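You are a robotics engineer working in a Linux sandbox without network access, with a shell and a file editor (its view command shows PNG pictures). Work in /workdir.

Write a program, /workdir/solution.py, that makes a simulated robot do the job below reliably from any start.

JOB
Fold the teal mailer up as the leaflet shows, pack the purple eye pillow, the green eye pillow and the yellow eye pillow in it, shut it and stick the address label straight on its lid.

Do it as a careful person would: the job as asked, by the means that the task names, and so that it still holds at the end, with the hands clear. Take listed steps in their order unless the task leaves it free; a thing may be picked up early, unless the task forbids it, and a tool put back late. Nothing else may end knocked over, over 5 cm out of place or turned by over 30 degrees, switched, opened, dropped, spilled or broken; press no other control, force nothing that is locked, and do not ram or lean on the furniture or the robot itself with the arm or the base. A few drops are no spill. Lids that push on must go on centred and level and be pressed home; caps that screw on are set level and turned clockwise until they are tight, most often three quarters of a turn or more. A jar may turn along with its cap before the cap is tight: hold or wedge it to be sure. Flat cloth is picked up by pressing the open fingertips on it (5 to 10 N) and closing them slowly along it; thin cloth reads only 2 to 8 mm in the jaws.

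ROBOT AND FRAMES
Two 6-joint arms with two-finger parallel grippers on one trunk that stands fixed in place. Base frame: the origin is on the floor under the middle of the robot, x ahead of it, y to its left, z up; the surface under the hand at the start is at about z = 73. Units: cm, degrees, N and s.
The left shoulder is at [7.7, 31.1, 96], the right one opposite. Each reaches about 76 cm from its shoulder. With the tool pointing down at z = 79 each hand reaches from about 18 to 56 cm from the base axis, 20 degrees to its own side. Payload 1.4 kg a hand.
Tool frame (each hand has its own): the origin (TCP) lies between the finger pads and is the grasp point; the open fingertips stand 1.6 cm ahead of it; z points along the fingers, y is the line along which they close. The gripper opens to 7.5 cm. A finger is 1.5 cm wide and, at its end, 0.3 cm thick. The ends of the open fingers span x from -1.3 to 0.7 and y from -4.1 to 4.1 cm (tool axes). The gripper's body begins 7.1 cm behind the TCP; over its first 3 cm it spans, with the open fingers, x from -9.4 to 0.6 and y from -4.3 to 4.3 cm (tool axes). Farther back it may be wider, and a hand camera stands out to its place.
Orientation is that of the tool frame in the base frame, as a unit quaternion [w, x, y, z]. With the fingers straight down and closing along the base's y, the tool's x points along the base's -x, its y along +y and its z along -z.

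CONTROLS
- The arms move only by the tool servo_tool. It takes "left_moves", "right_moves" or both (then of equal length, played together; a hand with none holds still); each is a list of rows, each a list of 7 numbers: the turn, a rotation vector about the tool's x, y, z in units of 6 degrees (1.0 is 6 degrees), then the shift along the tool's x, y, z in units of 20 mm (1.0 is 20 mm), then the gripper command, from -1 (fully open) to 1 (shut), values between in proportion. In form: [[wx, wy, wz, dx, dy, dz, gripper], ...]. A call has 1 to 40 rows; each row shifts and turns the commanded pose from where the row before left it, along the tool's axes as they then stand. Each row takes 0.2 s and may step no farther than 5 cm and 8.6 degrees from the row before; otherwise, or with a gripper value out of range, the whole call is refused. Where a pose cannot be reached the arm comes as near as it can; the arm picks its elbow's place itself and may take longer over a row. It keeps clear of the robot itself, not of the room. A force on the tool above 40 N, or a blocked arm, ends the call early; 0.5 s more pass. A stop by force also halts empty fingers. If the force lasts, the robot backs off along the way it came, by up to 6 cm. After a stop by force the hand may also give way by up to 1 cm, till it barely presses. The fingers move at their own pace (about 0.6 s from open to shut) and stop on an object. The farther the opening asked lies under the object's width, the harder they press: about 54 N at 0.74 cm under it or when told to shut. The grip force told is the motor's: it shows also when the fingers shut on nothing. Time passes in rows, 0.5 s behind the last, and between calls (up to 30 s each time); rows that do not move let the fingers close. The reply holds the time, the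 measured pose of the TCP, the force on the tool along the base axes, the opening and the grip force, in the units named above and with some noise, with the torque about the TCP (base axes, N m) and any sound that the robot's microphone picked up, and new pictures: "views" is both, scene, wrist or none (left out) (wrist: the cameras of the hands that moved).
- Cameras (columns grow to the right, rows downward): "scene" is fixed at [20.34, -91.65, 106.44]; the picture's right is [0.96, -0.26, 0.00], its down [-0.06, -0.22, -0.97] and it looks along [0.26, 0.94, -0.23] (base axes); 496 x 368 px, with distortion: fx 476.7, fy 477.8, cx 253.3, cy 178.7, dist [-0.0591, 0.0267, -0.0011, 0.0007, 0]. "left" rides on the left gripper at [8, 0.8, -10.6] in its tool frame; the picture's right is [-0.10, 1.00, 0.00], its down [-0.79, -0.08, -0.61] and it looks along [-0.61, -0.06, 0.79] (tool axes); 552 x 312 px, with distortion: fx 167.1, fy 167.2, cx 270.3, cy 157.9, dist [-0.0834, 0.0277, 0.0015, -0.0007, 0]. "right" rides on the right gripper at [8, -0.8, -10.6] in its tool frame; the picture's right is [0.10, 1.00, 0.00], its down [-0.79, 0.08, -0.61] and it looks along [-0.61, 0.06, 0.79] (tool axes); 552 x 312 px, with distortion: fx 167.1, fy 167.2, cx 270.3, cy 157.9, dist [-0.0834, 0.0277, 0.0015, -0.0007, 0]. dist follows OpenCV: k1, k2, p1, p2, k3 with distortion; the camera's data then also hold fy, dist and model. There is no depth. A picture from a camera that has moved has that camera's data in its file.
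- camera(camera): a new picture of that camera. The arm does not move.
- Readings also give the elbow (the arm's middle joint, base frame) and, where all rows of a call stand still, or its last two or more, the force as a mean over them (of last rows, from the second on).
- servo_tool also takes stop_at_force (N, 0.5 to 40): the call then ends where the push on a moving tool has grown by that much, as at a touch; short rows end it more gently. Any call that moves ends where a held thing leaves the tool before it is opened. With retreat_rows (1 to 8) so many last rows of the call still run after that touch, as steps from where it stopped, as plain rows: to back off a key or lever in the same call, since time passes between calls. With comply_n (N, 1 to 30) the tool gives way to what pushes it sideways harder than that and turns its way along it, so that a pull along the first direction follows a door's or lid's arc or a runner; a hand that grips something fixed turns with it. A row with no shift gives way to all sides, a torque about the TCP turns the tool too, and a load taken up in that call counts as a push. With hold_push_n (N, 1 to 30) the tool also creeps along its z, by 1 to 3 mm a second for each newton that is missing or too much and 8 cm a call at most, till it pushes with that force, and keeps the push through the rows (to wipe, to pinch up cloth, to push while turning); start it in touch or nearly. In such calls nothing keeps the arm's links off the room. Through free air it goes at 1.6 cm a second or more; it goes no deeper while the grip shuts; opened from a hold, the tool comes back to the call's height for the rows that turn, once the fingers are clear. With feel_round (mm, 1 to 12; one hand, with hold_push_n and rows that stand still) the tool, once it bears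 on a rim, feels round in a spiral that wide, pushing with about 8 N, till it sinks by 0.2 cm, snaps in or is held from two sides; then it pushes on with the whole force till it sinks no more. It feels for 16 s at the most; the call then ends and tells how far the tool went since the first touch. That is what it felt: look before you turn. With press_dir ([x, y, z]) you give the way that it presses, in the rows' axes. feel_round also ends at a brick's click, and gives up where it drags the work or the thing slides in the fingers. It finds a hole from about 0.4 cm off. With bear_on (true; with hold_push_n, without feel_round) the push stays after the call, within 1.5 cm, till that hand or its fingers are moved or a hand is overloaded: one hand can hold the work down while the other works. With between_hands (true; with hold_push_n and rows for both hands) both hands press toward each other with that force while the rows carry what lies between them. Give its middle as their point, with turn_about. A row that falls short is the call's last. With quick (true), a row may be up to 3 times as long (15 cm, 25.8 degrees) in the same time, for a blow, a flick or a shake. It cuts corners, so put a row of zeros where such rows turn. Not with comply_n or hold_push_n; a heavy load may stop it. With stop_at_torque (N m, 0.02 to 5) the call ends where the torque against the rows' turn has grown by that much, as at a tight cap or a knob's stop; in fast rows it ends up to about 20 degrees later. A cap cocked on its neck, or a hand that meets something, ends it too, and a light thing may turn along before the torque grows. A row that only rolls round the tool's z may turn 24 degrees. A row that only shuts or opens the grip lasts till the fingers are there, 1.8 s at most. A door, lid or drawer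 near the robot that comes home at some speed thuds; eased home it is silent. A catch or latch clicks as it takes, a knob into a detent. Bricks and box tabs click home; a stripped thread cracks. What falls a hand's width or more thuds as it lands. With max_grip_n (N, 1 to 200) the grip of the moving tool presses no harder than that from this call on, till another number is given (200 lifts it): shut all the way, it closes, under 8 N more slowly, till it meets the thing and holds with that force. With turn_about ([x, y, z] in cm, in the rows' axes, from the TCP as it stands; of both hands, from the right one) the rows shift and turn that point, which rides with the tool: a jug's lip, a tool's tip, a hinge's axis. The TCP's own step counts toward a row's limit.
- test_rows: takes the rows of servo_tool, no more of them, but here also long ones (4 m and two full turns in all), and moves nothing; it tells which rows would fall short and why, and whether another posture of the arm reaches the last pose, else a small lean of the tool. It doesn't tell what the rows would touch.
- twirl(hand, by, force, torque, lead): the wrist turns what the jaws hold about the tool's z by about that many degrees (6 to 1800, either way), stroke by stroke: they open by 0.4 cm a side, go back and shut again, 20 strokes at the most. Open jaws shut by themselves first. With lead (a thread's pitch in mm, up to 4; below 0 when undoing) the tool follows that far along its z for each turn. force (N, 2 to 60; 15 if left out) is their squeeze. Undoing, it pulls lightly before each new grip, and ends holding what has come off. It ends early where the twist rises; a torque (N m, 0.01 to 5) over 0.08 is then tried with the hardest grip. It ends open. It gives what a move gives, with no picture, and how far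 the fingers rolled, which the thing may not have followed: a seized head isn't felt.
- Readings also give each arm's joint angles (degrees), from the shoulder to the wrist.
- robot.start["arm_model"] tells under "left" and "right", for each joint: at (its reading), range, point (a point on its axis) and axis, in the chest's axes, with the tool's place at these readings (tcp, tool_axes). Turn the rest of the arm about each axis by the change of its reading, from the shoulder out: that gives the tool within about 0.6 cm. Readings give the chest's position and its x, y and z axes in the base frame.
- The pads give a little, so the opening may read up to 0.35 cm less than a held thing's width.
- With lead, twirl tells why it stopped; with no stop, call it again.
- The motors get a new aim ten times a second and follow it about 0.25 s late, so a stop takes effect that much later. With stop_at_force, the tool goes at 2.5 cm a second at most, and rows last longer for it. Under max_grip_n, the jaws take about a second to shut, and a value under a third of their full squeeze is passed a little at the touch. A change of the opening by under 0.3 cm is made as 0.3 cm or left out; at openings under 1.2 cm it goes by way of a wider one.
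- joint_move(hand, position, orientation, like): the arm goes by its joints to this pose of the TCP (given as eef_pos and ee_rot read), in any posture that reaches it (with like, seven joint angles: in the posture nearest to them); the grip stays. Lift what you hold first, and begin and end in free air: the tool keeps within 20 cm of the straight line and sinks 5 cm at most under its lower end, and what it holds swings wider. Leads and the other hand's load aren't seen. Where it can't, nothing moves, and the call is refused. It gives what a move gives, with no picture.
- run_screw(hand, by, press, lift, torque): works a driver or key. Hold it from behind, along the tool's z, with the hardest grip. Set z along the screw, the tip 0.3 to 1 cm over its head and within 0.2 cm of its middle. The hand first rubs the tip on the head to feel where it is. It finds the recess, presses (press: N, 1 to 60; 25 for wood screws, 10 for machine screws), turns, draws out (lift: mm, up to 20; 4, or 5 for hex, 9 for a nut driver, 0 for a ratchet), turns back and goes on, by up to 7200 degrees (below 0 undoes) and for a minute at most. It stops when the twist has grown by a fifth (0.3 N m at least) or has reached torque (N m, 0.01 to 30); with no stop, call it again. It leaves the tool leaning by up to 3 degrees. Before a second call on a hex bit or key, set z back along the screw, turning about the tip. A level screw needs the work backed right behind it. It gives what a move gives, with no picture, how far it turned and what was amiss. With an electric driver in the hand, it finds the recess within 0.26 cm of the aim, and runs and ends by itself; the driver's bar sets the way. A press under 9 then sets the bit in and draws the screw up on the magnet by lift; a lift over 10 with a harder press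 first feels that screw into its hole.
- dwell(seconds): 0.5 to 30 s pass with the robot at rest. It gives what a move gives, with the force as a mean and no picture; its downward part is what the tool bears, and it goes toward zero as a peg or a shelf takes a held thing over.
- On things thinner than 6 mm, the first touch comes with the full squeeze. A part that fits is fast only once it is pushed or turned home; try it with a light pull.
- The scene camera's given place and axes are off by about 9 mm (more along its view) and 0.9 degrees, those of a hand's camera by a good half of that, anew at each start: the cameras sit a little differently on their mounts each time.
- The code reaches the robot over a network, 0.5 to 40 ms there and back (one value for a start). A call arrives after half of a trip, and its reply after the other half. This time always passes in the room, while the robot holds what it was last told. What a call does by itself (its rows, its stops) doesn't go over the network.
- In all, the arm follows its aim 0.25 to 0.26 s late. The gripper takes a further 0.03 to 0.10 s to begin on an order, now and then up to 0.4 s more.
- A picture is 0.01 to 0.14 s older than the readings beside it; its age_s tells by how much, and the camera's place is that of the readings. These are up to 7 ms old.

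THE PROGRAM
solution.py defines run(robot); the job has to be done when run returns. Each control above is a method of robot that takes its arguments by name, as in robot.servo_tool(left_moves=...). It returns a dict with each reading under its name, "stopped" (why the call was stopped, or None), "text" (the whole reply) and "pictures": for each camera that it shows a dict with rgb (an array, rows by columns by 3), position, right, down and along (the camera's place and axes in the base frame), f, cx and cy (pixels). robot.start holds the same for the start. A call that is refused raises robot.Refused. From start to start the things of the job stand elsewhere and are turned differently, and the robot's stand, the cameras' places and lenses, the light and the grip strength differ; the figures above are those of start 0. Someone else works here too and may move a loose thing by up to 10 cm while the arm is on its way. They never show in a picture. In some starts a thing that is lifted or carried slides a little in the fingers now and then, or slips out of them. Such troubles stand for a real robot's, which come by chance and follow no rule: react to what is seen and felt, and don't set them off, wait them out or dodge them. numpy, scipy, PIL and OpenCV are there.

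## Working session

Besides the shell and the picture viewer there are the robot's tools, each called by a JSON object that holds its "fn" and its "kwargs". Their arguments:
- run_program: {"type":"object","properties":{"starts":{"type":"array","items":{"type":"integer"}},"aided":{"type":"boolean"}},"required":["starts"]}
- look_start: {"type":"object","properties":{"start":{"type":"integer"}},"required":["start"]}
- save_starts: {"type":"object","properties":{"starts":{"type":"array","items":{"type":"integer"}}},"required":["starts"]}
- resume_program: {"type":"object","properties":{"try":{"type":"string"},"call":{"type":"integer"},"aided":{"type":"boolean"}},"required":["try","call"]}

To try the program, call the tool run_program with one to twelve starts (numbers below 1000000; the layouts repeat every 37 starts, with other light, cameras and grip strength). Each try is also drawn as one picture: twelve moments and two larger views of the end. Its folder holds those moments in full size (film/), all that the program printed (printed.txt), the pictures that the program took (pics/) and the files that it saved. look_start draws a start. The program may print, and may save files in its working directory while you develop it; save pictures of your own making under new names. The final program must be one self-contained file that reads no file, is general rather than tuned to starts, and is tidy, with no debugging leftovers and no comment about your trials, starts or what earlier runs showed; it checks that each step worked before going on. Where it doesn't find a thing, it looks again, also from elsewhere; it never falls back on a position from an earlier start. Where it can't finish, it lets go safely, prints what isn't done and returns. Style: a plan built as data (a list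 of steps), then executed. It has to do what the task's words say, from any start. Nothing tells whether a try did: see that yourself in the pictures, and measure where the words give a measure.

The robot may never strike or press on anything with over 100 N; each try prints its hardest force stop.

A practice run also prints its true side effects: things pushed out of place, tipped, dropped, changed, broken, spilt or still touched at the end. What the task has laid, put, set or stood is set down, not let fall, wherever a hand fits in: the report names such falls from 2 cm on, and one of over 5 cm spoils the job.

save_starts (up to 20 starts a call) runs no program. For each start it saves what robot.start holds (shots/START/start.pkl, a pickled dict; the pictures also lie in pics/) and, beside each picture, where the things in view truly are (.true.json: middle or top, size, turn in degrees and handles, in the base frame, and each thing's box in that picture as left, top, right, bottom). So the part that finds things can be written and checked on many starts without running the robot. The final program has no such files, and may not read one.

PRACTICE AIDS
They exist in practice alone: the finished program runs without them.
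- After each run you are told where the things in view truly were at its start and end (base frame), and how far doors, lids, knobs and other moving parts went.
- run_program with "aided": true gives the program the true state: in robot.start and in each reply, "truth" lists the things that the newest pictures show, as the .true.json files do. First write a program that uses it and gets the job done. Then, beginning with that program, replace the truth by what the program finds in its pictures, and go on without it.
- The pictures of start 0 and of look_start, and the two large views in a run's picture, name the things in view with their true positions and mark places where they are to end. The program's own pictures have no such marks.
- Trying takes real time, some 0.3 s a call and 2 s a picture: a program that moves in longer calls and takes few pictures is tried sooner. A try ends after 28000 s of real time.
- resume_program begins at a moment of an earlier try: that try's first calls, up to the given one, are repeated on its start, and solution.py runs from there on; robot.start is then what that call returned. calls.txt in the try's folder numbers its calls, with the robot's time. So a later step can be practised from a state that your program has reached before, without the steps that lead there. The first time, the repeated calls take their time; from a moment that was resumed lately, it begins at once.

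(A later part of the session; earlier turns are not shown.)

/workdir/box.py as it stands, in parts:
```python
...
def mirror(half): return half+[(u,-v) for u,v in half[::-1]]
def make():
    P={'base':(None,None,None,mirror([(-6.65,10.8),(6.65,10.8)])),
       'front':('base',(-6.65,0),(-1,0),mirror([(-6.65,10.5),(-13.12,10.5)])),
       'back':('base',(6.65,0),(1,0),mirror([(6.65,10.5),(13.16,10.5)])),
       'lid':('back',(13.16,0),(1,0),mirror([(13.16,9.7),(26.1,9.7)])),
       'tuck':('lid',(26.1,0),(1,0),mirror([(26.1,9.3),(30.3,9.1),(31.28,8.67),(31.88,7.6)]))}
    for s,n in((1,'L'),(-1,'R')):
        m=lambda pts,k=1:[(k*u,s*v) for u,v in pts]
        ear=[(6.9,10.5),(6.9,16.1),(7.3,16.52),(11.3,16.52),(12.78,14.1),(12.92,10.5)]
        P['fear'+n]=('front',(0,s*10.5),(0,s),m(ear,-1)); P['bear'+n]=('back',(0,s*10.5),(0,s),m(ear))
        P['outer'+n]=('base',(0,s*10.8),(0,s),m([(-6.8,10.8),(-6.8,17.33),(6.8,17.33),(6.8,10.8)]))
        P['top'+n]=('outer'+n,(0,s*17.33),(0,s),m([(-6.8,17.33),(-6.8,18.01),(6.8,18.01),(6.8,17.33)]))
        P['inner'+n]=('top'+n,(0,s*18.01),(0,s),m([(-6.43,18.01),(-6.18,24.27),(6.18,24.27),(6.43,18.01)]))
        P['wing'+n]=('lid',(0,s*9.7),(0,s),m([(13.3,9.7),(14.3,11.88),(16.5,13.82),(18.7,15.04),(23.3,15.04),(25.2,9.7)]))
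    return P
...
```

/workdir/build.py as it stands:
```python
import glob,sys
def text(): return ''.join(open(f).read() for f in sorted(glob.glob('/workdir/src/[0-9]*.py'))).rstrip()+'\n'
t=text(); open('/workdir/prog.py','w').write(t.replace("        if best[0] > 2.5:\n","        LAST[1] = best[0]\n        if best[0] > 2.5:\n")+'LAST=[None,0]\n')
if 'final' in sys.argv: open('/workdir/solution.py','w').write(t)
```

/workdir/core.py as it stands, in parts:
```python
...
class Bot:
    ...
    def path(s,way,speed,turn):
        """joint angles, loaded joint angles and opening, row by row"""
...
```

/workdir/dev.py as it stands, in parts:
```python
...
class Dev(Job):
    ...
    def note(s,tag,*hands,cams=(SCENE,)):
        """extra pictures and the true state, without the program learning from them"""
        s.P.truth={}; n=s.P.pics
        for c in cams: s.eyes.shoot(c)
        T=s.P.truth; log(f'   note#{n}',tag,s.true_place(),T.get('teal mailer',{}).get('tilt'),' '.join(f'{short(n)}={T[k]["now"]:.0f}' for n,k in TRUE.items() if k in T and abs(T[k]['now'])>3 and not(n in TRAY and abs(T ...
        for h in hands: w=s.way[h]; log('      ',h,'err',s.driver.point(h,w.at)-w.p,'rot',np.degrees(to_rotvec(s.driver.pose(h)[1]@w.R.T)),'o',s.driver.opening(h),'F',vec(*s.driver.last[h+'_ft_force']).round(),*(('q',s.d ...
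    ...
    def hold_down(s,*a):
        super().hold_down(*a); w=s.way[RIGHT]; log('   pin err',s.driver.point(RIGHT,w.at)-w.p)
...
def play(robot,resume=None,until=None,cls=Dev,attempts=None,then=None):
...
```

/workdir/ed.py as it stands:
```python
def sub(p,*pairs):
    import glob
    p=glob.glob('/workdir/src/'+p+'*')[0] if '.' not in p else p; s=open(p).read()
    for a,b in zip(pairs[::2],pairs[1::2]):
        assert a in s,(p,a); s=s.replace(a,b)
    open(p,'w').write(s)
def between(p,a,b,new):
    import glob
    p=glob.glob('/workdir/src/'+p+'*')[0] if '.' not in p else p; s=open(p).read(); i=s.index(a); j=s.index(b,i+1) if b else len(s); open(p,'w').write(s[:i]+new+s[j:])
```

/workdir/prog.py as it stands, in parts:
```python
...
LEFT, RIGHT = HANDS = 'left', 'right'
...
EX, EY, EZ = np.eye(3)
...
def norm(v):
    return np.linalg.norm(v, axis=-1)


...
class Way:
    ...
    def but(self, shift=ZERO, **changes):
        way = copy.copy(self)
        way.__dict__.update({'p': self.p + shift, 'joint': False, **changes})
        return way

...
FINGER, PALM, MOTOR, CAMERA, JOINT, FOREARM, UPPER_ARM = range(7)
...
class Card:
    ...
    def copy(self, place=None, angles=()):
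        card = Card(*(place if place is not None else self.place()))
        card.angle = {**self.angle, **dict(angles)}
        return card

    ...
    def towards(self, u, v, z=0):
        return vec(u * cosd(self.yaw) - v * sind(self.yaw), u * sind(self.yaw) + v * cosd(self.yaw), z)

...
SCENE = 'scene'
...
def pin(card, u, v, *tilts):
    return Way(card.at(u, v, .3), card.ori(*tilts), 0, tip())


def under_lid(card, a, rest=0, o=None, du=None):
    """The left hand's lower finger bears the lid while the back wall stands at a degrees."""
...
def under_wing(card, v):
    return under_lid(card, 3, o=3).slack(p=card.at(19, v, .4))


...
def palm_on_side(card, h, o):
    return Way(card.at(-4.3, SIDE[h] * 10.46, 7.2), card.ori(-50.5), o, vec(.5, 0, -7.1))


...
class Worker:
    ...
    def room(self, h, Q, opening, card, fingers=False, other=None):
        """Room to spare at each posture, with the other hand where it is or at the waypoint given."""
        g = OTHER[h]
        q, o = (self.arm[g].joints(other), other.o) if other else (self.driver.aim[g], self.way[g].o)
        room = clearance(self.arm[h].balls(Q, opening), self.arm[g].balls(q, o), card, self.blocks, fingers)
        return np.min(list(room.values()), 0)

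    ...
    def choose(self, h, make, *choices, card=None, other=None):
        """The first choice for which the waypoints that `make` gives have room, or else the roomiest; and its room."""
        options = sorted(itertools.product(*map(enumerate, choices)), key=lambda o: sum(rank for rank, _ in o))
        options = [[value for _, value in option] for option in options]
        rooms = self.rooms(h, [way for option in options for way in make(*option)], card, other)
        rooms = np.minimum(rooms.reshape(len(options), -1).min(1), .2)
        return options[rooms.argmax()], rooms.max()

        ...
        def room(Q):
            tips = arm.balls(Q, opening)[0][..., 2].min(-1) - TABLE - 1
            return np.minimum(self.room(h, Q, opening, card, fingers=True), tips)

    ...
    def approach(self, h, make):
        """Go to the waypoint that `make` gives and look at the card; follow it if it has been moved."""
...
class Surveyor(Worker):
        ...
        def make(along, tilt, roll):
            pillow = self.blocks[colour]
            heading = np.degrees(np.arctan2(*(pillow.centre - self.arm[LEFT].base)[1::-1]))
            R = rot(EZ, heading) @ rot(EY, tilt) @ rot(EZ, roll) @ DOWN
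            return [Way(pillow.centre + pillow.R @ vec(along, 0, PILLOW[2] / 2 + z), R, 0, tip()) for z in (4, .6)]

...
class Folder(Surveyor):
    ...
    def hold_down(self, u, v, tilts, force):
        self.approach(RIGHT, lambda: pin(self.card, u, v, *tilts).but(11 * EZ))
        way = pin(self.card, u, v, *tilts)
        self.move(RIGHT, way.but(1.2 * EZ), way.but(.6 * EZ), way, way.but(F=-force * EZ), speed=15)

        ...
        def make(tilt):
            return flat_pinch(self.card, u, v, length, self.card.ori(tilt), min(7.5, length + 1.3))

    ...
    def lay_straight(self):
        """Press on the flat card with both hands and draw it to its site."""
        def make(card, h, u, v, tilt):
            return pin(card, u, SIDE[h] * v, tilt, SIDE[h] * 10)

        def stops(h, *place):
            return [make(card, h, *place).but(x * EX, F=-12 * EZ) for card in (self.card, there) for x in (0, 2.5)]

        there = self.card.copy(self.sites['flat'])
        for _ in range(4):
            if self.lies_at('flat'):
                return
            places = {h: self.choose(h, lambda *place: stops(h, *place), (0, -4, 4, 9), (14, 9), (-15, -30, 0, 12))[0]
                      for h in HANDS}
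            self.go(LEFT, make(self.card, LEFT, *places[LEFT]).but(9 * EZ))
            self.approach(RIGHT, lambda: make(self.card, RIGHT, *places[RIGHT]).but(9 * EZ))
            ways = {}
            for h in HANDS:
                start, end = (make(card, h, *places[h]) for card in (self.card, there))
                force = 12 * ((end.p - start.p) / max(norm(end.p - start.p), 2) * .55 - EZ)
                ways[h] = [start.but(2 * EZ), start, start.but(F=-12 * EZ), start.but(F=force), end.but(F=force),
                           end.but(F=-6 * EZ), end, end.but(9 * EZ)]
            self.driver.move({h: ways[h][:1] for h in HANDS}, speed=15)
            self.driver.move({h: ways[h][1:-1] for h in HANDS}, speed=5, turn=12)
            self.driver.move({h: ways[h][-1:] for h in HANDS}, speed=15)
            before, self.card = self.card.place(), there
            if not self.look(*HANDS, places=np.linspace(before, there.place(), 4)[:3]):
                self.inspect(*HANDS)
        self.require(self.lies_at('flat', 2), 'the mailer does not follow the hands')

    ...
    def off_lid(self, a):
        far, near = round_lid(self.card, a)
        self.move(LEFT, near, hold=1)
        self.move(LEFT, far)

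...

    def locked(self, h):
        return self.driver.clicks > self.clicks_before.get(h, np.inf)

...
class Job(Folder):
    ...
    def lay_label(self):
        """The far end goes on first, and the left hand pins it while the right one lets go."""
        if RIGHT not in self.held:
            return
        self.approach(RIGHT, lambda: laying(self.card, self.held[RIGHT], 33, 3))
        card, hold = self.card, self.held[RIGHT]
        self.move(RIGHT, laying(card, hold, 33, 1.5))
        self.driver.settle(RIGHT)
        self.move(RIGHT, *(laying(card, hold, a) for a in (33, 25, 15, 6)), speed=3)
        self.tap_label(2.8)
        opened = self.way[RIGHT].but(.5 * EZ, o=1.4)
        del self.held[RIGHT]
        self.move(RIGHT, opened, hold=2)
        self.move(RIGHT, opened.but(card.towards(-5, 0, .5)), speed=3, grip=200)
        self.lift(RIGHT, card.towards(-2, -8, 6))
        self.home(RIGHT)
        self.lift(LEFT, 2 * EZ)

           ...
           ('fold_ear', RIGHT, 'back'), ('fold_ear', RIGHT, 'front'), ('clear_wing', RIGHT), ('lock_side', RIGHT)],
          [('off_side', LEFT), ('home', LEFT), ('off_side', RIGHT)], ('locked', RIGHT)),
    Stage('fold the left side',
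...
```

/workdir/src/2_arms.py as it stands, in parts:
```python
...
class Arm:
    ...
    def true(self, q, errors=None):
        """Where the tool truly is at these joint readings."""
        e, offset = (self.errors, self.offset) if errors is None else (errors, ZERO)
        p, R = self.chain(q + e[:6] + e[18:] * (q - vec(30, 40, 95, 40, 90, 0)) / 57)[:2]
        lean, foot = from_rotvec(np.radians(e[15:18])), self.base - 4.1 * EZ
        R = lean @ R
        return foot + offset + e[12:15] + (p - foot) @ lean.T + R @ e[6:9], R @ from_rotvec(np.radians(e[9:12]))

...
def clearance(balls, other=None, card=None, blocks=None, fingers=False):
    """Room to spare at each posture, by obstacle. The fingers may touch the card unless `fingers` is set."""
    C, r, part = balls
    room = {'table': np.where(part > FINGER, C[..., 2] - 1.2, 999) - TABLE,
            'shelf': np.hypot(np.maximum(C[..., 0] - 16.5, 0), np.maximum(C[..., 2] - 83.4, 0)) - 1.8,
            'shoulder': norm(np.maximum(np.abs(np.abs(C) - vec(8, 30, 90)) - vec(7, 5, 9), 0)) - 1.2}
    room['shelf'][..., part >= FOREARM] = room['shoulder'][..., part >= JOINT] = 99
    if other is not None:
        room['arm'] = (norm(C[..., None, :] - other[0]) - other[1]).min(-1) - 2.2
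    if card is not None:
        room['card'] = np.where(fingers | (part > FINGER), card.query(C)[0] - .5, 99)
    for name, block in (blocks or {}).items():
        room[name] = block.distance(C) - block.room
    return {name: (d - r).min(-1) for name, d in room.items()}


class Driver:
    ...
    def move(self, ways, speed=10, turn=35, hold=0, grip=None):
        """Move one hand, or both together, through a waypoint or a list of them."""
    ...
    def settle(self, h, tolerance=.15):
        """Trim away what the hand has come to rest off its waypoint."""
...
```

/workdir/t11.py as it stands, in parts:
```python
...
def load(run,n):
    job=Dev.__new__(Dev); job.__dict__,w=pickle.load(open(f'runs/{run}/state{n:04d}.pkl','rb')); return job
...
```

```bash
cd /workdir; PYTHONPATH=. python3 - <<'E'
from ed import *
sub('2_',"""    room['shelf'][..., part >= FOREARM]""","""    room['shelf'][..., part == MOTOR] -= 1
    room['shelf'][..., part >= FOREARM]""")
sub('8b',"""        self.approach(RIGHT, lambda: pin(self.card, u, v, *tilts).but(11 * EZ))
        way = pin(self.card, u, v, *tilts)
""","""        def make():
            ways = [pin(self.card, u, v, *tilts, roll) for roll in (0, 5, 10, 15, 20)]
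            return self.choose(RIGHT, lambda way: [way.but(F=-force * EZ)], ways)[0][0]

        self.approach(RIGHT, lambda: make().but(11 * EZ))
        way = make()
""")
between('8b',"        def stops(h, *place):","        there = self.card.copy(self.sites['flat'])",'''        def stroke(h, *place):
            start, end = (make(card, h, *place) for card in (self.card, there))
            force = 12 * ((end.p - start.p) / max(norm(end.p - start.p), 2) * .55 - EZ)
            return [start.but(2 * EZ), start, start.but(F=-12 * EZ), start.but(F=force), end.but(F=force),
                    end.but(F=-6 * EZ), end, end.but(9 * EZ)]

        def stops(h, *place):
            return [way.but(x * EX) for way in stroke(h, *place)[3:5] for x in (0, 2.5)]

''')
between('8b',"            ways = {}\n            for h in HANDS:\n                start, end","            self.driver.move({h: ways[h][:1]","            ways = {h: stroke(h, *places[h]) for h in HANDS}\n")
sub('8c',"""        self.move(RIGHT, opened.but(card.towards(-5, 0, .5)), speed=3, grip=200)
""","""        (away,), _ = self.choose(RIGHT, lambda away: [opened.but(card.towards(*away))],
                                 ((-5, 0, .5), (-4.3, -1, 1), (-3.6, -2, 1.5), (-3, -3, 2)))
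        self.move(RIGHT, opened.but(card.towards(*away)), speed=3, grip=200)
""")
sub('8b',"""    def locked(self, h):""","""    def seat_side(self, h):
        \"\"\"Press a wall that has clicked right down.\"\"\"
        palm = palm_on_side(self.card, h, 1.4)
        self.move(h, palm.but(.3 * EZ), palm, palm.but(F=-16 * EZ), speed=4, hold=3)

    def locked(self, h):""")
sub('9_',"[('off_side', LEFT), ('home', LEFT), ('off_side', RIGHT)], ('locked', RIGHT))","[('off_side', LEFT), ('home', LEFT), ('seat_side', RIGHT), ('off_side', RIGHT)], ('locked', RIGHT))")
E
python3 build.py; cat > solution.py <<'E'
import sys; sys.path.insert(0,'/workdir')
from dev import *
def exp(s):
    s.hold_down(-3.5, -9.2, (-12, -50), 20)
    s.approach(LEFT, lambda: under_wing(s.card, 16.7).but(9 * EZ))
    for tag,w in (('16.7',under_wing(s.card,16.7)),('13',under_wing(s.card,13)),('11',under_wing(s.card,11)),*((a,under_lid(s.card,a)) for a in (8,16,25,35))):
        s.move(LEFT,w,speed=6,hold=3*(tag==8)); s.note(tag,LEFT,cams=(SCENE,LEFT))
def run(robot): play(robot,resume=('106_start53',106),then=exp)
E
```

```text
(no output)
```

{"fn": "resume_program", "kwargs": {"try": "106_start53", "call": 106, "aided": true}}

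```text
start 53: the program ran to its end; ended at 183 s after 28 calls; force stops 0; side effects: order box is still touched; order box left dust is still touched; order box left inner is still touched; picture: runs/121_start53/film.png
truly, at the start (base frame, cm): teal mailer middle [31.7, -3.7, 73.1], turned -119.0 degrees; eye pillow middle [25.3, 25.6, 73.9], turned -19.0 degrees; teal mailer inside top [32.0, -3.9, 73.3], turned -119.0 degrees; eye pillow middle [38.6, 28.1, 73.9], turned -151.0 degrees; eye pillow middle [54.5, 23.6, 73.9], turned -142.0 degrees; address label middle [50.6, -38.9, 80.5], turned -115.0 degrees; teal mailer left inner wall middle [41.9, 14.9, 73.1], turned to 0.0 degrees (shut 90.0, open 0.0); teal mailer left wall top middle [40.2, 11.8, 73.1], turned to 0.0 degrees (shut 90.0, open 0.0); teal mailer left front ear middle [29.6, 12.8, 73.1], turned to -0.0 degrees (shut 90.0, open 0.0); teal mailer left outer wall middle [38.5, 8.6, 73.1], turned to 0.0 degrees (shut 90.0, open 0.0); teal mailer left back ear middle [46.7, 3.4, 73.1], turned to 0.0 degrees (shut 90.0, open 0.0); teal mailer front wall middle [23.0, 1.0, 73.1], turned to 0.0 degrees (shut 90.0, open 0.0); teal mailer right outer wall middle [24.9, -16.1, 73.1], turned to 0.0 degrees (shut 90.0, open 0.0); teal mailer right front ear middle [16.6, -10.9, 73.1], turned to -0.0 degrees (shut 90.0, open 0.0); teal mailer right wall top middle [23.2, -19.2, 73.1], turned to 0.0 degrees (shut 90.0, open 0.0); teal mailer back wall middle [40.4, -8.5, 73.1], turned to -0.0 degrees (shut 90.0, open 0.0)
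truly, at the end (base frame, cm): teal mailer middle [32.1, -7.5, 74.0], turned -83.0 degrees; eye pillow middle [25.3, 25.6, 73.9], turned -19.0 degrees; teal mailer inside top [32.5, -7.5, 74.1], turned -83.0 degrees; eye pillow middle [44.0, 31.0, 73.9], turned 180.0 degrees; eye pillow middle [35.4, 33.0, 73.9], turned -170.0 degrees; address label middle [50.6, -38.9, 80.5], turned -115.0 degrees; teal mailer left lid wing middle [49.7, 6.4, 78.4], turned to 29.0 degrees (shut 90.0, open 0.0); teal mailer right outer wall middle [34.0, -21.5, 73.1], turned to 4.4 degrees (shut 90.0, open 0.0); teal mailer right front ear middle [24.2, -22.1, 73.2], turned to 4.1 degrees (shut 90.0, open 0.0); teal mailer left back ear middle [40.1, 7.0, 75.3], turned to 0.1 degrees (shut 90.0, open 0.0); teal mailer right wall top middle [34.4, -25.0, 73.2], turned to 0.3 degrees (shut 90.0, open 0.0); teal mailer right inner wall middle [34.9, -28.5, 73.2], turned to -0.0 degrees (shut 90.0, open 0.0); teal mailer front wall middle [22.4, -8.8, 74.0], turned to 0.2 degrees (shut 90.0, open 0.0); teal mailer lid middle [51.4, -5.2, 76.3], turned to 7.9 degrees (shut 90.0, open 0.0); teal mailer right back ear middle [43.5, -19.6, 73.5], turned to 3.7 degrees (shut 90.0, open 0.0); teal mailer back wall middle [42.0, -6.3, 74.3], turned to 6.6 degrees (shut 90.0, open 0.0)
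truly, parts that move: teal mailer left inner wall turns from 90 (shut) to 0 (open) degrees: 0 at the start, 0 to 0 on the way, -0 at the end; teal mailer left wall top turns from 90 (shut) to 0 (open) degrees: 0 at the start, 0 to 0.5 on the way, 0.5 at the end; teal mailer left front ear turns from 90 (shut) to 0 (open) degrees: -0 at the start, -0 to -0 on the way, 0 at the end; teal mailer left outer wall turns from 90 (shut) to 0 (open) degrees: 0 at the start, 0 to 0 on the way, -0 at the end; teal mailer left back ear turns from 90 (shut) to 0 (open) degrees: 0 at the start, 0 to 0.1 on the way, 0.1 at the end; teal mailer front wall turns from 90 (shut) to 0 (open) degrees: 0 at the start, 0 to 0.2 on the way, 0.2 at the end; teal mailer right outer wall turns from 90 (shut) to 0 (open) degrees: 0 at the start, 0 to 4.4 on the way, 4.4 at the end; teal mailer right front ear turns from 90 (shut) to 0 (open) degrees: -0 at the start, -0 to 4.1 on the way, 4.1 at the end
```

```bash
cd /workdir; cut -c1-190 runs/121*/log.txt; cat crop.py | head -20; ls runs/121*/pics
```

```text
   look#0 r  240/11 [32.  -7.8  6.5] err [ 0.  -0.1 -0.6]  Lw=13 
   pin err [-0.2 -0.3 -0.3]
   look#2 l  210/6 [32.  -7.6  6.7] err [-0.   0.2 -0.4]  Lw=13 
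   note#4 16.7 [32.  -7.7  7.1] 0 Lw=13
       left err [ 0.2 -0.  -0.1] rot [-0.  -0.1  0.2] o 2.99 F [-0. -0.  1.]
   note#6 13 [32.  -7.7  7.1] 0 Lw=15
       left err [ 0.1 -0.   0. ] rot [ 0.  -0.   0.2] o 2.99 F [0. 1. 0.]
   note#8 11 [32.  -7.7  6.1] 0 Lw=18
       left err [ 0.1 -0.  -0.2] rot [0.3 0.2 0.3] o 2.99 F [-1.  1.  1.]
   note#10 8 [32.  -7.8  6.1] 0 Lw=24
       left err [ 0.2  0.3 -0.8] rot [0.7 0.3 0.9] o 0.62 F [ 0.  0. -2.]
   note#12 16 [32.  -7.7  7.1] 3 Lw=25 Ro=3
       left err [ 1.   1.3 -0.8] rot [1.8 0.1 3.6] o 0.71 F [ 5.  1. -5.]
   note#14 25 [31.8 -7.7  7.1] 4 lid=3 Lw=27 Rfe=4 Rbe=3 Ro=4
       left err [ 2.5  2.4 -1. ] rot [2.4 1.1 7.2] o 0.83 F [ 4.  6. -2.]
   note#16 35 [31.7 -7.7  7.1] 4 back=7 lid=8 Lw=29 Rfe=4 Rbe=4 Ro=4
       left err [ 2.7  2.4 -0.8] rot [2.5 0.6 8.5] o 0.85 F [ 6.  5. -1.]
"""crop.py RUN_startS scale cols idx... (idx as in log.txt: look#/note#)"""
import cv2,numpy as np,sys,glob
d='/workdir/runs/'+sys.argv[1].replace('_','_start') if 'start' not in sys.argv[1] else '/workdir/runs/'+sys.argv[1]
fs=sorted(glob.glob(d+'/pics/*.png'),key=lambda f:int(f.split('/')[-1].split('_')[0])); fs=[f for f in fs if not f.split('/')[-1].startswith('000')]; fs=fs[1:] if 'scene' in fs[0] and 'scene' in fs[1] else fs; k=float(sys.argv[2]); cols=int(sys.argv[3]); T=[]
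for n in sys.argv[4:]:
    f=fs[int(n)]; im=cv2.imread(f)
    if 'scene' in f: im=im[70:330,80:410]
    else: im=cv2.resize(im[:,78:474],(330,260),interpolation=cv2.INTER_AREA)
    im=cv2.resize(im,None,fx=k,fy=k,interpolation=cv2.INTER_CUBIC); cv2.putText(im,n+f.split('_')[-1][0],(5,18),0,.6,(0,255,255),2); T.append(im)
T+=[T[0]*0]*(-len(T)%cols); cv2.imwrite('/workdir/v/a.png',np.vstack([np.hstack(T[i:i+cols]) for i in range(0,len(T),cols)]))
128_scene.json
128_scene.png
130_right.json
130_right.png
131_scene.json
131_scene.png
134_left.json
134_left.png
135_scene.json
135_scene.png
137_scene.json
137_scene.png
138_left.json
138_left.png
140_scene.json
140_scene.png
141_left.json
141_left.png
143_scene.json
143_scene.png
144_left.json
144_left.png
146_scene.json
146_scene.png
147_left.json
147_left.png
149_scene.json
149_scene.png
150_left.json
150_left.png
152_scene.json
152_scene.png
153_left.json
153_left.png
155_scene.json
155_scene.png
156_left.json
156_left.png
```

```bash
cd /workdir; python3 - <<'E'
import cv2,numpy as np
d='runs/121_start53/pics/'
a=[cv2.imread(d+f) for f in('144_left.png','147_left.png','150_left.png','153_left.png')]
b=[cv2.resize(cv2.imread(d+f)[120:300,130:448],(552,312)) for f in('146_scene.png','152_scene.png')]
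cv2.imwrite('v/a.png',np.vstack([np.hstack(a[:2]),np.hstack(a[2:]),np.hstack(b)]))
E
```

```text
(no output)
```

View /workdir/v/a.png

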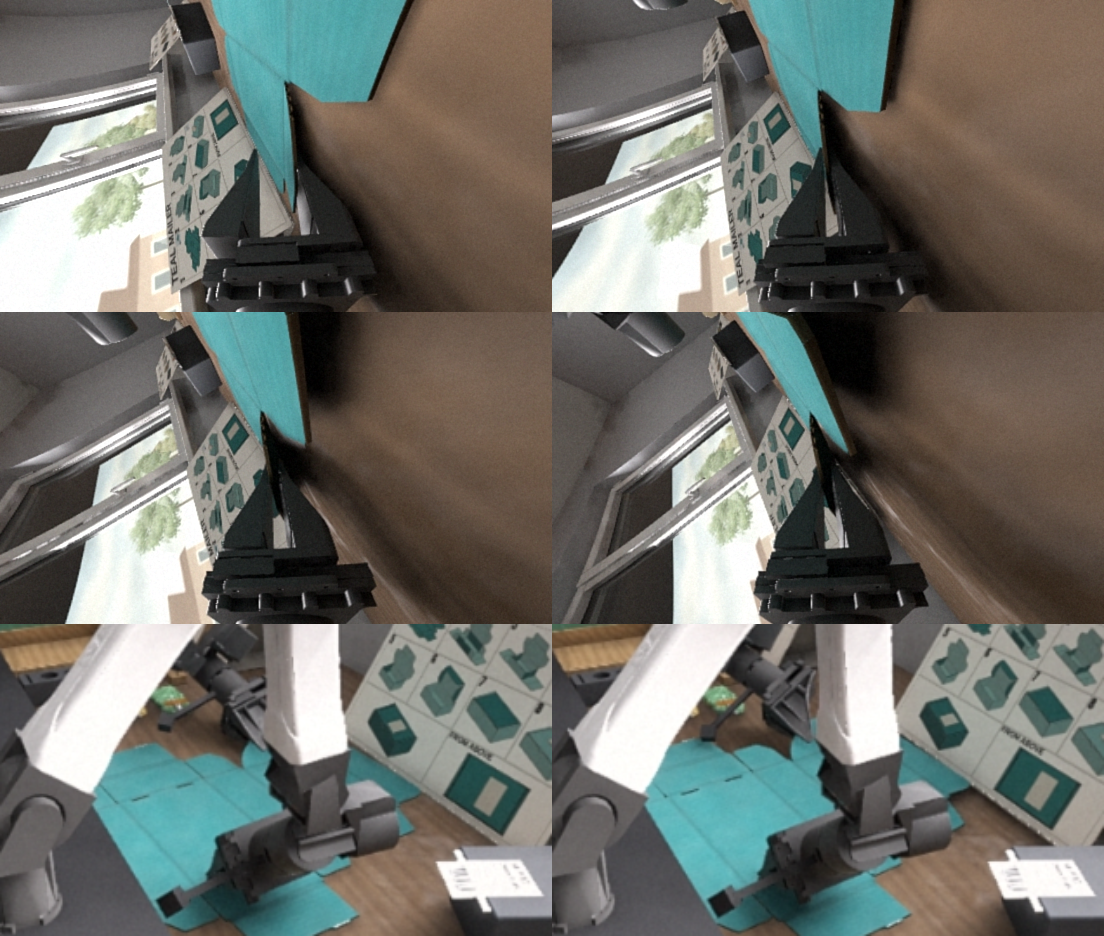

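```bash
cd /workdir; cat > solution.py <<'E'
import sys; sys.path.insert(0,'/workdir')
from dev import *
def exp(s):
    s.hold_down(-3.5, -9.2, (-12, -50), 20)
    s.approach(LEFT, lambda: under_wing(s.card, 16.7).but(9 * EZ))
    s.move(LEFT, under_wing(s.card, 16.7), under_wing(s.card, 11), speed=6)
    for tag,w in ((a,under_lid(s.card,a,o=1.1)) for a in (8,16,25,35,45)):
        s.move(LEFT,w,speed=6,hold=3*(tag==8)); s.note(tag,LEFT,cams=(SCENE,))
        if tag==8: s.driver.settle(LEFT,.25); s.note('settled',LEFT,cams=(SCENE,LEFT))
def run(robot): play(robot,resume=('106_start53',106),then=exp)
E
```

```text
(no output)
```

{"fn": "resume_program", "kwargs": {"try": "106_start53", "call": 106, "aided": true}}

```text
start 53: the program ran to its end; ended at 185 s after 23 calls; force stops 0; side effects: order box is still touched; order box left dust is still touched; order box left inner is still touched; picture: runs/122_start53/film.png
truly, at the start (base frame, cm): teal mailer middle [31.7, -3.7, 73.1], turned -119.0 degrees; eye pillow middle [25.3, 25.6, 73.9], turned -19.0 degrees; teal mailer inside top [32.0, -3.9, 73.3], turned -119.0 degrees; eye pillow middle [38.6, 28.1, 73.9], turned -151.0 degrees; eye pillow middle [54.5, 23.6, 73.9], turned -142.0 degrees; address label middle [50.6, -38.9, 80.5], turned -115.0 degrees; teal mailer left inner wall middle [41.9, 14.9, 73.1], turned to 0.0 degrees (shut 90.0, open 0.0); teal mailer left wall top middle [40.2, 11.8, 73.1], turned to 0.0 degrees (shut 90.0, open 0.0); teal mailer left front ear middle [29.6, 12.8, 73.1], turned to -0.0 degrees (shut 90.0, open 0.0); teal mailer left outer wall middle [38.5, 8.6, 73.1], turned to 0.0 degrees (shut 90.0, open 0.0); teal mailer left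 back ear middle [46.7, 3.4, 73.1], turned to 0.0 degrees (shut 90.0, open 0.0); teal mailer front wall middle [23.0, 1.0, 73.1], turned to 0.0 degrees (shut 90.0, open 0.0); teal mailer right outer wall middle [24.9, -16.1, 73.1], turned to 0.0 degrees (shut 90.0, open 0.0); teal mailer right front ear middle [16.6, -10.9, 73.1], turned to -0.0 degrees (shut 90.0, open 0.0); teal mailer right wall top middle [23.2, -19.2, 73.1], turned to 0.0 degrees (shut 90.0, open 0.0); teal mailer back wall middle [40.4, -8.5, 73.1], turned to -0.0 degrees (shut 90.0, open 0.0)
truly, at the end (base frame, cm): teal mailer middle [32.3, -7.6, 74.5], turned -83.0 degrees; eye pillow middle [25.3, 25.6, 73.9], turned -19.0 degrees; teal mailer inside top [32.7, -7.6, 74.7], turned -83.0 degrees; eye pillow middle [44.0, 31.0, 73.9], turned 180.0 degrees; eye pillow middle [35.4, 33.0, 73.9], turned -170.0 degrees; address label middle [50.6, -38.9, 80.5], turned -115.0 degrees; teal mailer left lid wing middle [48.4, 5.3, 83.5], turned to 23.4 degrees (shut 90.0, open 0.0); teal mailer right outer wall middle [33.9, -21.6, 73.4], turned to 6.4 degrees (shut 90.0, open 0.0); teal mailer left back ear middle [40.2, 6.6, 77.6], turned to 0.1 degrees (shut 90.0, open 0.0); teal mailer right front ear middle [24.2, -22.1, 73.2], turned to 6.1 degrees (shut 90.0, open 0.0); teal mailer right wall top middle [34.3, -25.1, 73.4], turned to 0.3 degrees (shut 90.0, open 0.0); teal mailer right inner wall middle [34.7, -28.7, 73.4], turned to -0.0 degrees (shut 90.0, open 0.0); teal mailer front wall middle [22.5, -8.7, 74.3], turned to 1.6 degrees (shut 90.0, open 0.0); teal mailer lid middle [50.1, -6.3, 81.3], turned to 4.6 degrees (shut 90.0, open 0.0); teal mailer back wall middle [41.8,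 -6.7, 76.3], turned to 26.8 degrees (shut 90.0, open 0.0); teal mailer right back ear middle [43.2, -20.1, 74.8], turned to 1.3 degrees (shut 90.0, open 0.0)
truly, parts that move: teal mailer left inner wall turns from 90 (shut) to 0 (open) degrees: 0 at the start, 0 to 0 on the way, 0 at the end; teal mailer left wall top turns from 90 (shut) to 0 (open) degrees: 0 at the start, 0 to 0 on the way, 0 at the end; teal mailer left front ear turns from 90 (shut) to 0 (open) degrees: -0 at the start, -0 to -0 on the way, -0 at the end; teal mailer left outer wall turns from 90 (shut) to 0 (open) degrees: 0 at the start, 0 to 0 on the way, 0 at the end; teal mailer left back ear turns from 90 (shut) to 0 (open) degrees: 0 at the start, 0 to 0.1 on the way, 0.1 at the end; teal mailer front wall turns from 90 (shut) to 0 (open) degrees: 0 at the start, 0 to 1.6 on the way, 1.6 at the end; teal mailer right outer wall turns from 90 (shut) to 0 (open) degrees: 0 at the start, 0 to 6.4 on the way, 6.4 at the end; teal mailer right front ear turns from 90 (shut) to 0 (open) degrees: -0 at the start, -0 to 6.1 on the way, 6.1 at the end
```

```bash
cd /workdir; cut -c1-190 runs/122*/log.txt
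```

```text
   look#0 r  240/11 [32.  -7.8  6.5] err [ 0.  -0.1 -0.6]  Lw=13 
   pin err [-0.2 -0.3 -0.3]
   look#2 l  209/5 [32.  -7.6  6.7] err [ 0.   0.2 -0.4]  Lw=13 
   note#4 8 [32.  -7.8  6.1] 1 Lw=24
       left err [ 0.2  0.4 -0.7] rot [1.1 0.3 1.2] o 1.13 F [ 1.  1. -3.]
   note#5 settled [32.  -7.8  6.1] 2 Lw=26
       left err [0.1 0.1 0. ] rot [ 0.1 -0.3  0. ] o 1.13 F [ 1.  2. -2.]
   note#7 16 [32.  -7.8  6.1] 5 Lw=29 Rfe=5 Rbe=5 Ro=6
       left err [ 0.7  0.6 -0. ] rot [-0.1 -0.3  0.9] o 1.13 F [ 2.  2. -4.]
   note#8 25 [32.2 -7.9  5.1] 5 back=12 lid=4 Lw=23 Rfe=5 Rbe=3 Ro=5
       left err [0.9 0.3 0.4] rot [ 0.3 -1.3  1.2] o 1.17 F [ 2.  2. -1.]
   note#9 35 [32.  -7.9  6.1] 6 back=16 lid=4 Lw=23 Rfe=6 Ro=6
       left err [1.  0.4 0.4] rot [-0.3 -0.6  1.2] o 1.2 F [ 5.  4. -4.]
   note#10 45 [31.9 -7.8  7.1] 6 back=27 lid=5 Lw=23 Rfe=6 Ro=6
       left err [1.  0.3 0.7] rot [-0.3 -1.   0.8] o 1.17 F [ 4.  3. -3.]
```

```bash
cd /workdir; cat > solution.py <<'E'
import sys; sys.path.insert(0,'/workdir')
from dev import *
def exp(s):
    s.hold_down(-3.5, -7.7, (-12, -50), 20); s.note('pinned',RIGHT,cams=(RIGHT,))
    s.approach(LEFT, lambda: under_wing(s.card, 16.7).but(9 * EZ))
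    s.move(LEFT, under_wing(s.card, 16.7), under_wing(s.card, 11), speed=6)
    for tag,w in ((a,under_lid(s.card,a,o=1.1 if a<60 else None)) for a in (8,16,25,35,45,55,66,86,106,126,136,146)):
        s.move(LEFT,w,speed=6,hold=3*(tag==8)); s.note(tag,LEFT,cams=(SCENE,RIGHT)[:1+(tag>120)])
    s.move(LEFT, *(under_lid(s.card, a, 70) for a in (115, 100, 85, 70)), speed=8); s.off_lid(68); s.note('end',RIGHT,cams=(SCENE,RIGHT))
def run(robot): play(robot,resume=('106_start53',106),then=exp)
E
```

```text
(no output)
```

{"fn": "resume_program", "kwargs": {"try": "106_start53", "call": 106, "aided": true}}

```text
start 53: the program ran to its end; ended at 197 s after 41 calls; force stops 0; side effects: order box is still touched; picture: runs/123_start53/film.png
truly, at the start (base frame, cm): teal mailer middle [31.7, -3.7, 73.1], turned -119.0 degrees; eye pillow middle [25.3, 25.6, 73.9], turned -19.0 degrees; teal mailer inside top [32.0, -3.9, 73.3], turned -119.0 degrees; eye pillow middle [38.6, 28.1, 73.9], turned -151.0 degrees; eye pillow middle [54.5, 23.6, 73.9], turned -142.0 degrees; address label middle [50.6, -38.9, 80.5], turned -115.0 degrees; teal mailer left inner wall middle [41.9, 14.9, 73.1], turned to 0.0 degrees (shut 90.0, open 0.0); teal mailer left wall top middle [40.2, 11.8, 73.1], turned to 0.0 degrees (shut 90.0, open 0.0); teal mailer left front ear middle [29.6, 12.8, 73.1], turned to -0.0 degrees (shut 90.0, open 0.0); teal mailer left outer wall middle [38.5, 8.6, 73.1], turned to 0.0 degrees (shut 90.0, open 0.0); teal mailer left back ear middle [46.7, 3.4, 73.1], turned to 0.0 degrees (shut 90.0, open 0.0); teal mailer front wall middle [23.0, 1.0, 73.1], turned to 0.0 degrees (shut 90.0, open 0.0); teal mailer right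 outer wall middle [24.9, -16.1, 73.1], turned to 0.0 degrees (shut 90.0, open 0.0); teal mailer right front ear middle [16.6, -10.9, 73.1], turned to -0.0 degrees (shut 90.0, open 0.0); teal mailer right wall top middle [23.2, -19.2, 73.1], turned to 0.0 degrees (shut 90.0, open 0.0); teal mailer back wall middle [40.4, -8.5, 73.1], turned to -0.0 degrees (shut 90.0, open 0.0)
truly, at the end (base frame, cm): teal mailer middle [32.6, -7.7, 73.1], turned -85.0 degrees; eye pillow middle [25.3, 25.6, 73.9], turned -19.0 degrees; teal mailer inside top [33.0, -7.7, 73.3], turned -85.0 degrees; eye pillow middle [44.0, 31.0, 73.9], turned 180.0 degrees; eye pillow middle [35.4, 33.0, 73.9], turned -170.0 degrees; address label middle [50.6, -38.9, 80.5], turned -115.0 degrees; teal mailer right outer wall middle [33.8, -21.8, 73.2], turned to 0.5 degrees (shut 90.0, open 0.0); teal mailer right front ear middle [24.1, -22.0, 73.2], turned to 1.3 degrees (shut 90.0, open 0.0); teal mailer right wall top middle [34.2, -25.3, 73.2], turned to 0.3 degrees (shut 90.0, open 0.0); teal mailer front wall middle [22.7, -8.6, 73.2], turned to 0.2 degrees (shut 90.0, open 0.0); teal mailer right inner wall middle [34.5, -28.8, 73.3], turned to -0.0 degrees (shut 90.0, open 0.0); teal mailer left back ear middle [41.1, 6.6, 73.2], turned to 0.1 degrees (shut 90.0, open 0.0); teal mailer left wall top middle [30.9, 9.9, 73.2], turned to 0.1 degrees (shut 90.0, open 0.0); teal mailer left inner wall middle [30.6, 13.4, 73.3], turned to 0.2 degrees (shut 90.0, open 0.0); teal mailer right back ear middle [43.5, -20.3, 73.3], turned to 1.2 degrees (shut 90.0, open 0.0); teal mailer left outer wall middle [31.3, 6.3, 73.2], turned to 0.7 degrees (shut 90.0, open 0.0)
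truly, parts that move: teal mailer left inner wall turns from 90 (shut) to 0 (open) degrees: 0 at the start, 0 to 0.3 on the way, 0.2 at the end; teal mailer left wall top turns from 90 (shut) to 0 (open) degrees: 0 at the start, 0 to 0.1 on the way, 0.1 at the end; teal mailer left front ear turns from 90 (shut) to 0 (open) degrees: -0 at the start, -0 to -0 on the way, -0 at the end; teal mailer left outer wall turns from 90 (shut) to 0 (open) degrees: 0 at the start, 0 to 0.7 on the way, 0.7 at the end; teal mailer left back ear turns from 90 (shut) to 0 (open) degrees: 0 at the start, 0 to 0.2 on the way, 0.1 at the end; teal mailer front wall turns from 90 (shut) to 0 (open) degrees: 0 at the start, 0 to 0.2 on the way, 0.2 at the end; teal mailer right outer wall turns from 90 (shut) to 0 (open) degrees: 0 at the start, 0 to 2.4 on the way, 0.5 at the end; teal mailer right front ear turns from 90 (shut) to 0 (open) degrees: -0 at the start, -0 to 2 on the way, 1.3 at the end
```

```bash
cd /workdir; cut -c1-190 runs/123*/log.txt
```

```text
   look#0 r  241/8 [32.1 -7.8  6.5] err [ 0.  -0.  -0.6]  Lw=13 
   pin err [-0.  -0.3 -0.3]
   note#2 pinned [32.  -7.7  7.1] 0 Lw=13
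       right err [-0.  -0.3 -0.3] rot [-1.1 -0.1  0. ] o 0.0 F [-0.  0. 20.]
   look#3 l  222/1 [32.  -7.6  6.7] err [ 0.   0.1 -0.4]  Lw=13 
   note#5 8 [32.  -7.8  6.1] 0 Lw=25
       left err [ 0.3  0.4 -0.7] rot [1.  0.3 1.2] o 1.13 F [ 1.  2. -2.]
   note#6 16 [32.  -7.8  6.1] 0 Lw=34
       left err [ 1.1  1.2 -1.3] rot [2.4 0.1 3.7] o 1.15 F [ 2.  3. -5.]
   note#7 25 [32.1 -7.9  6.1] 2 back=3 Lw=40
       left err [ 1.9  1.8 -1.4] rot [ 3.  -0.2  6. ] o 1.01 F [ 4.  5. -2.]
   note#8 35 [32.2 -7.9  5.1] 0 Lw=29
       left err [-0.3 -0.  -0.6] rot [ 0.4  0.4 -0.1] o 1.08 F [ 0. -0. -1.]
   note#9 45 [32.2 -7.9  5.1] 0 Lw=29
       left err [-0.4 -0.4  0.2] rot [-0.6  0.1 -1.3] o 1.08 F [ 0. -0. -1.]
   note#10 55 [32.2 -7.9  5.1] 0 Lw=29
       left err [-0.6 -0.4  0.2] rot [-0.7  0.3 -1.6] o 1.08 F [ 0. -1. -1.]
   note#11 66 [32.2 -7.9  5.1] 0 
       left err [-0.7 -0.5 -0. ] rot [-0.6  0.7 -2.1] o 2.46 F [ 1. -1. -1.]
   note#12 86 [32.2 -7.9  5.1] 0 
       left err [-1.2 -0.3 -0.7] rot [ 0.1  2.3 -2. ] o 2.46 F [ 0. -1. -1.]
   note#13 106 [32.2 -7.9  5.1] 0 
       left err [-1.9 -0.1 -1.1] rot [ 0.6  3.7 -2.6] o 2.46 F [ 1. -1. -2.]
   note#14 126 [32.2 -7.9  5.1] 0 
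       left err [-1.8  0.4 -1.4] rot [ 1.7  4.4 -1.8] o 2.46 F [ 1.  0. -0.]
   note#16 136 [32.2 -7.9  5.1] 0 
       left err [-1.9  0.5 -1.9] rot [ 2.2  4.8 -1.4] o 2.46 F [-0. -0.  1.]
   note#18 146 [32.2 -7.9  5.1] 0 
       left err [-1.7  0.8 -2.1] rot [ 3.   4.8 -1.1] o 2.46 F [-0. -0. -2.] q [ 40.  39. 164. -81.  55. -58.]
   note#20 end [32.2 -7.9  5.1] 0 
       right err [-0.1 -0.3 -0.3] rot [-1.   0.6 -0.4] o 0.0 F [-1. -1. 20.]
```

```bash
cd /workdir; python3 - <<'E'
import json,glob,collections
names=collections.Counter()
for d in sorted(glob.glob('shots/*'),key=lambda s:int(s.split('/')[1]) if s.split('/')[1].isdigit() else 0):
    for f in glob.glob(d+'/pics/*.true.json'):
        T=json.load(open(f)); T=T['things'] if isinstance(T,dict) else T
        for t in T: names[t['name']]+=1
print([n for n in names if 'teal' not in n])
E
python3 - <<'E'
import cv2,numpy as np,glob
d='/workdir/runs/123_start53/pics/'; fs=sorted(glob.glob(d+'*'))
print([f.split('/')[-1] for f in fs if 'png' in f])
s=[f for f in fs if 'scene.png' in f]; l=[f for f in fs if 'left.png' in f]
im=cv2.imread(s[1]); a=cv2.resize(im[110:270,260:496],None,fx=4,fy=4,interpolation=cv2.INTER_CUBIC)
b=cv2.resize(cv2.imread(l[0]),(944,534),interpolation=cv2.INTER_CUBIC)
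cv2.imwrite('/workdir/v/a.png',np.vstack([a,b]))
E
```

```text
['eye pillow', 'address label', 'foam insert', 'gift tray', 'tear bar', 'guide rod', 'bar holder', 'cheek plate', 'label feeder', 'lavender tube', 'cheek holder']
['129_scene.png', '131_right.png', '132_scene.png', '134_right.png', '136_left.png', '137_scene.png', '140_scene.png', '142_scene.png', '144_scene.png', '146_scene.png', '148_scene.png', '150_scene.png', '152_scene.png', '154_scene.png', '156_scene.png', '158_scene.png', '159_right.png', '161_scene.png', '162_right.png', '164_scene.png', '165_right.png', '169_scene.png', '170_right.png']
```

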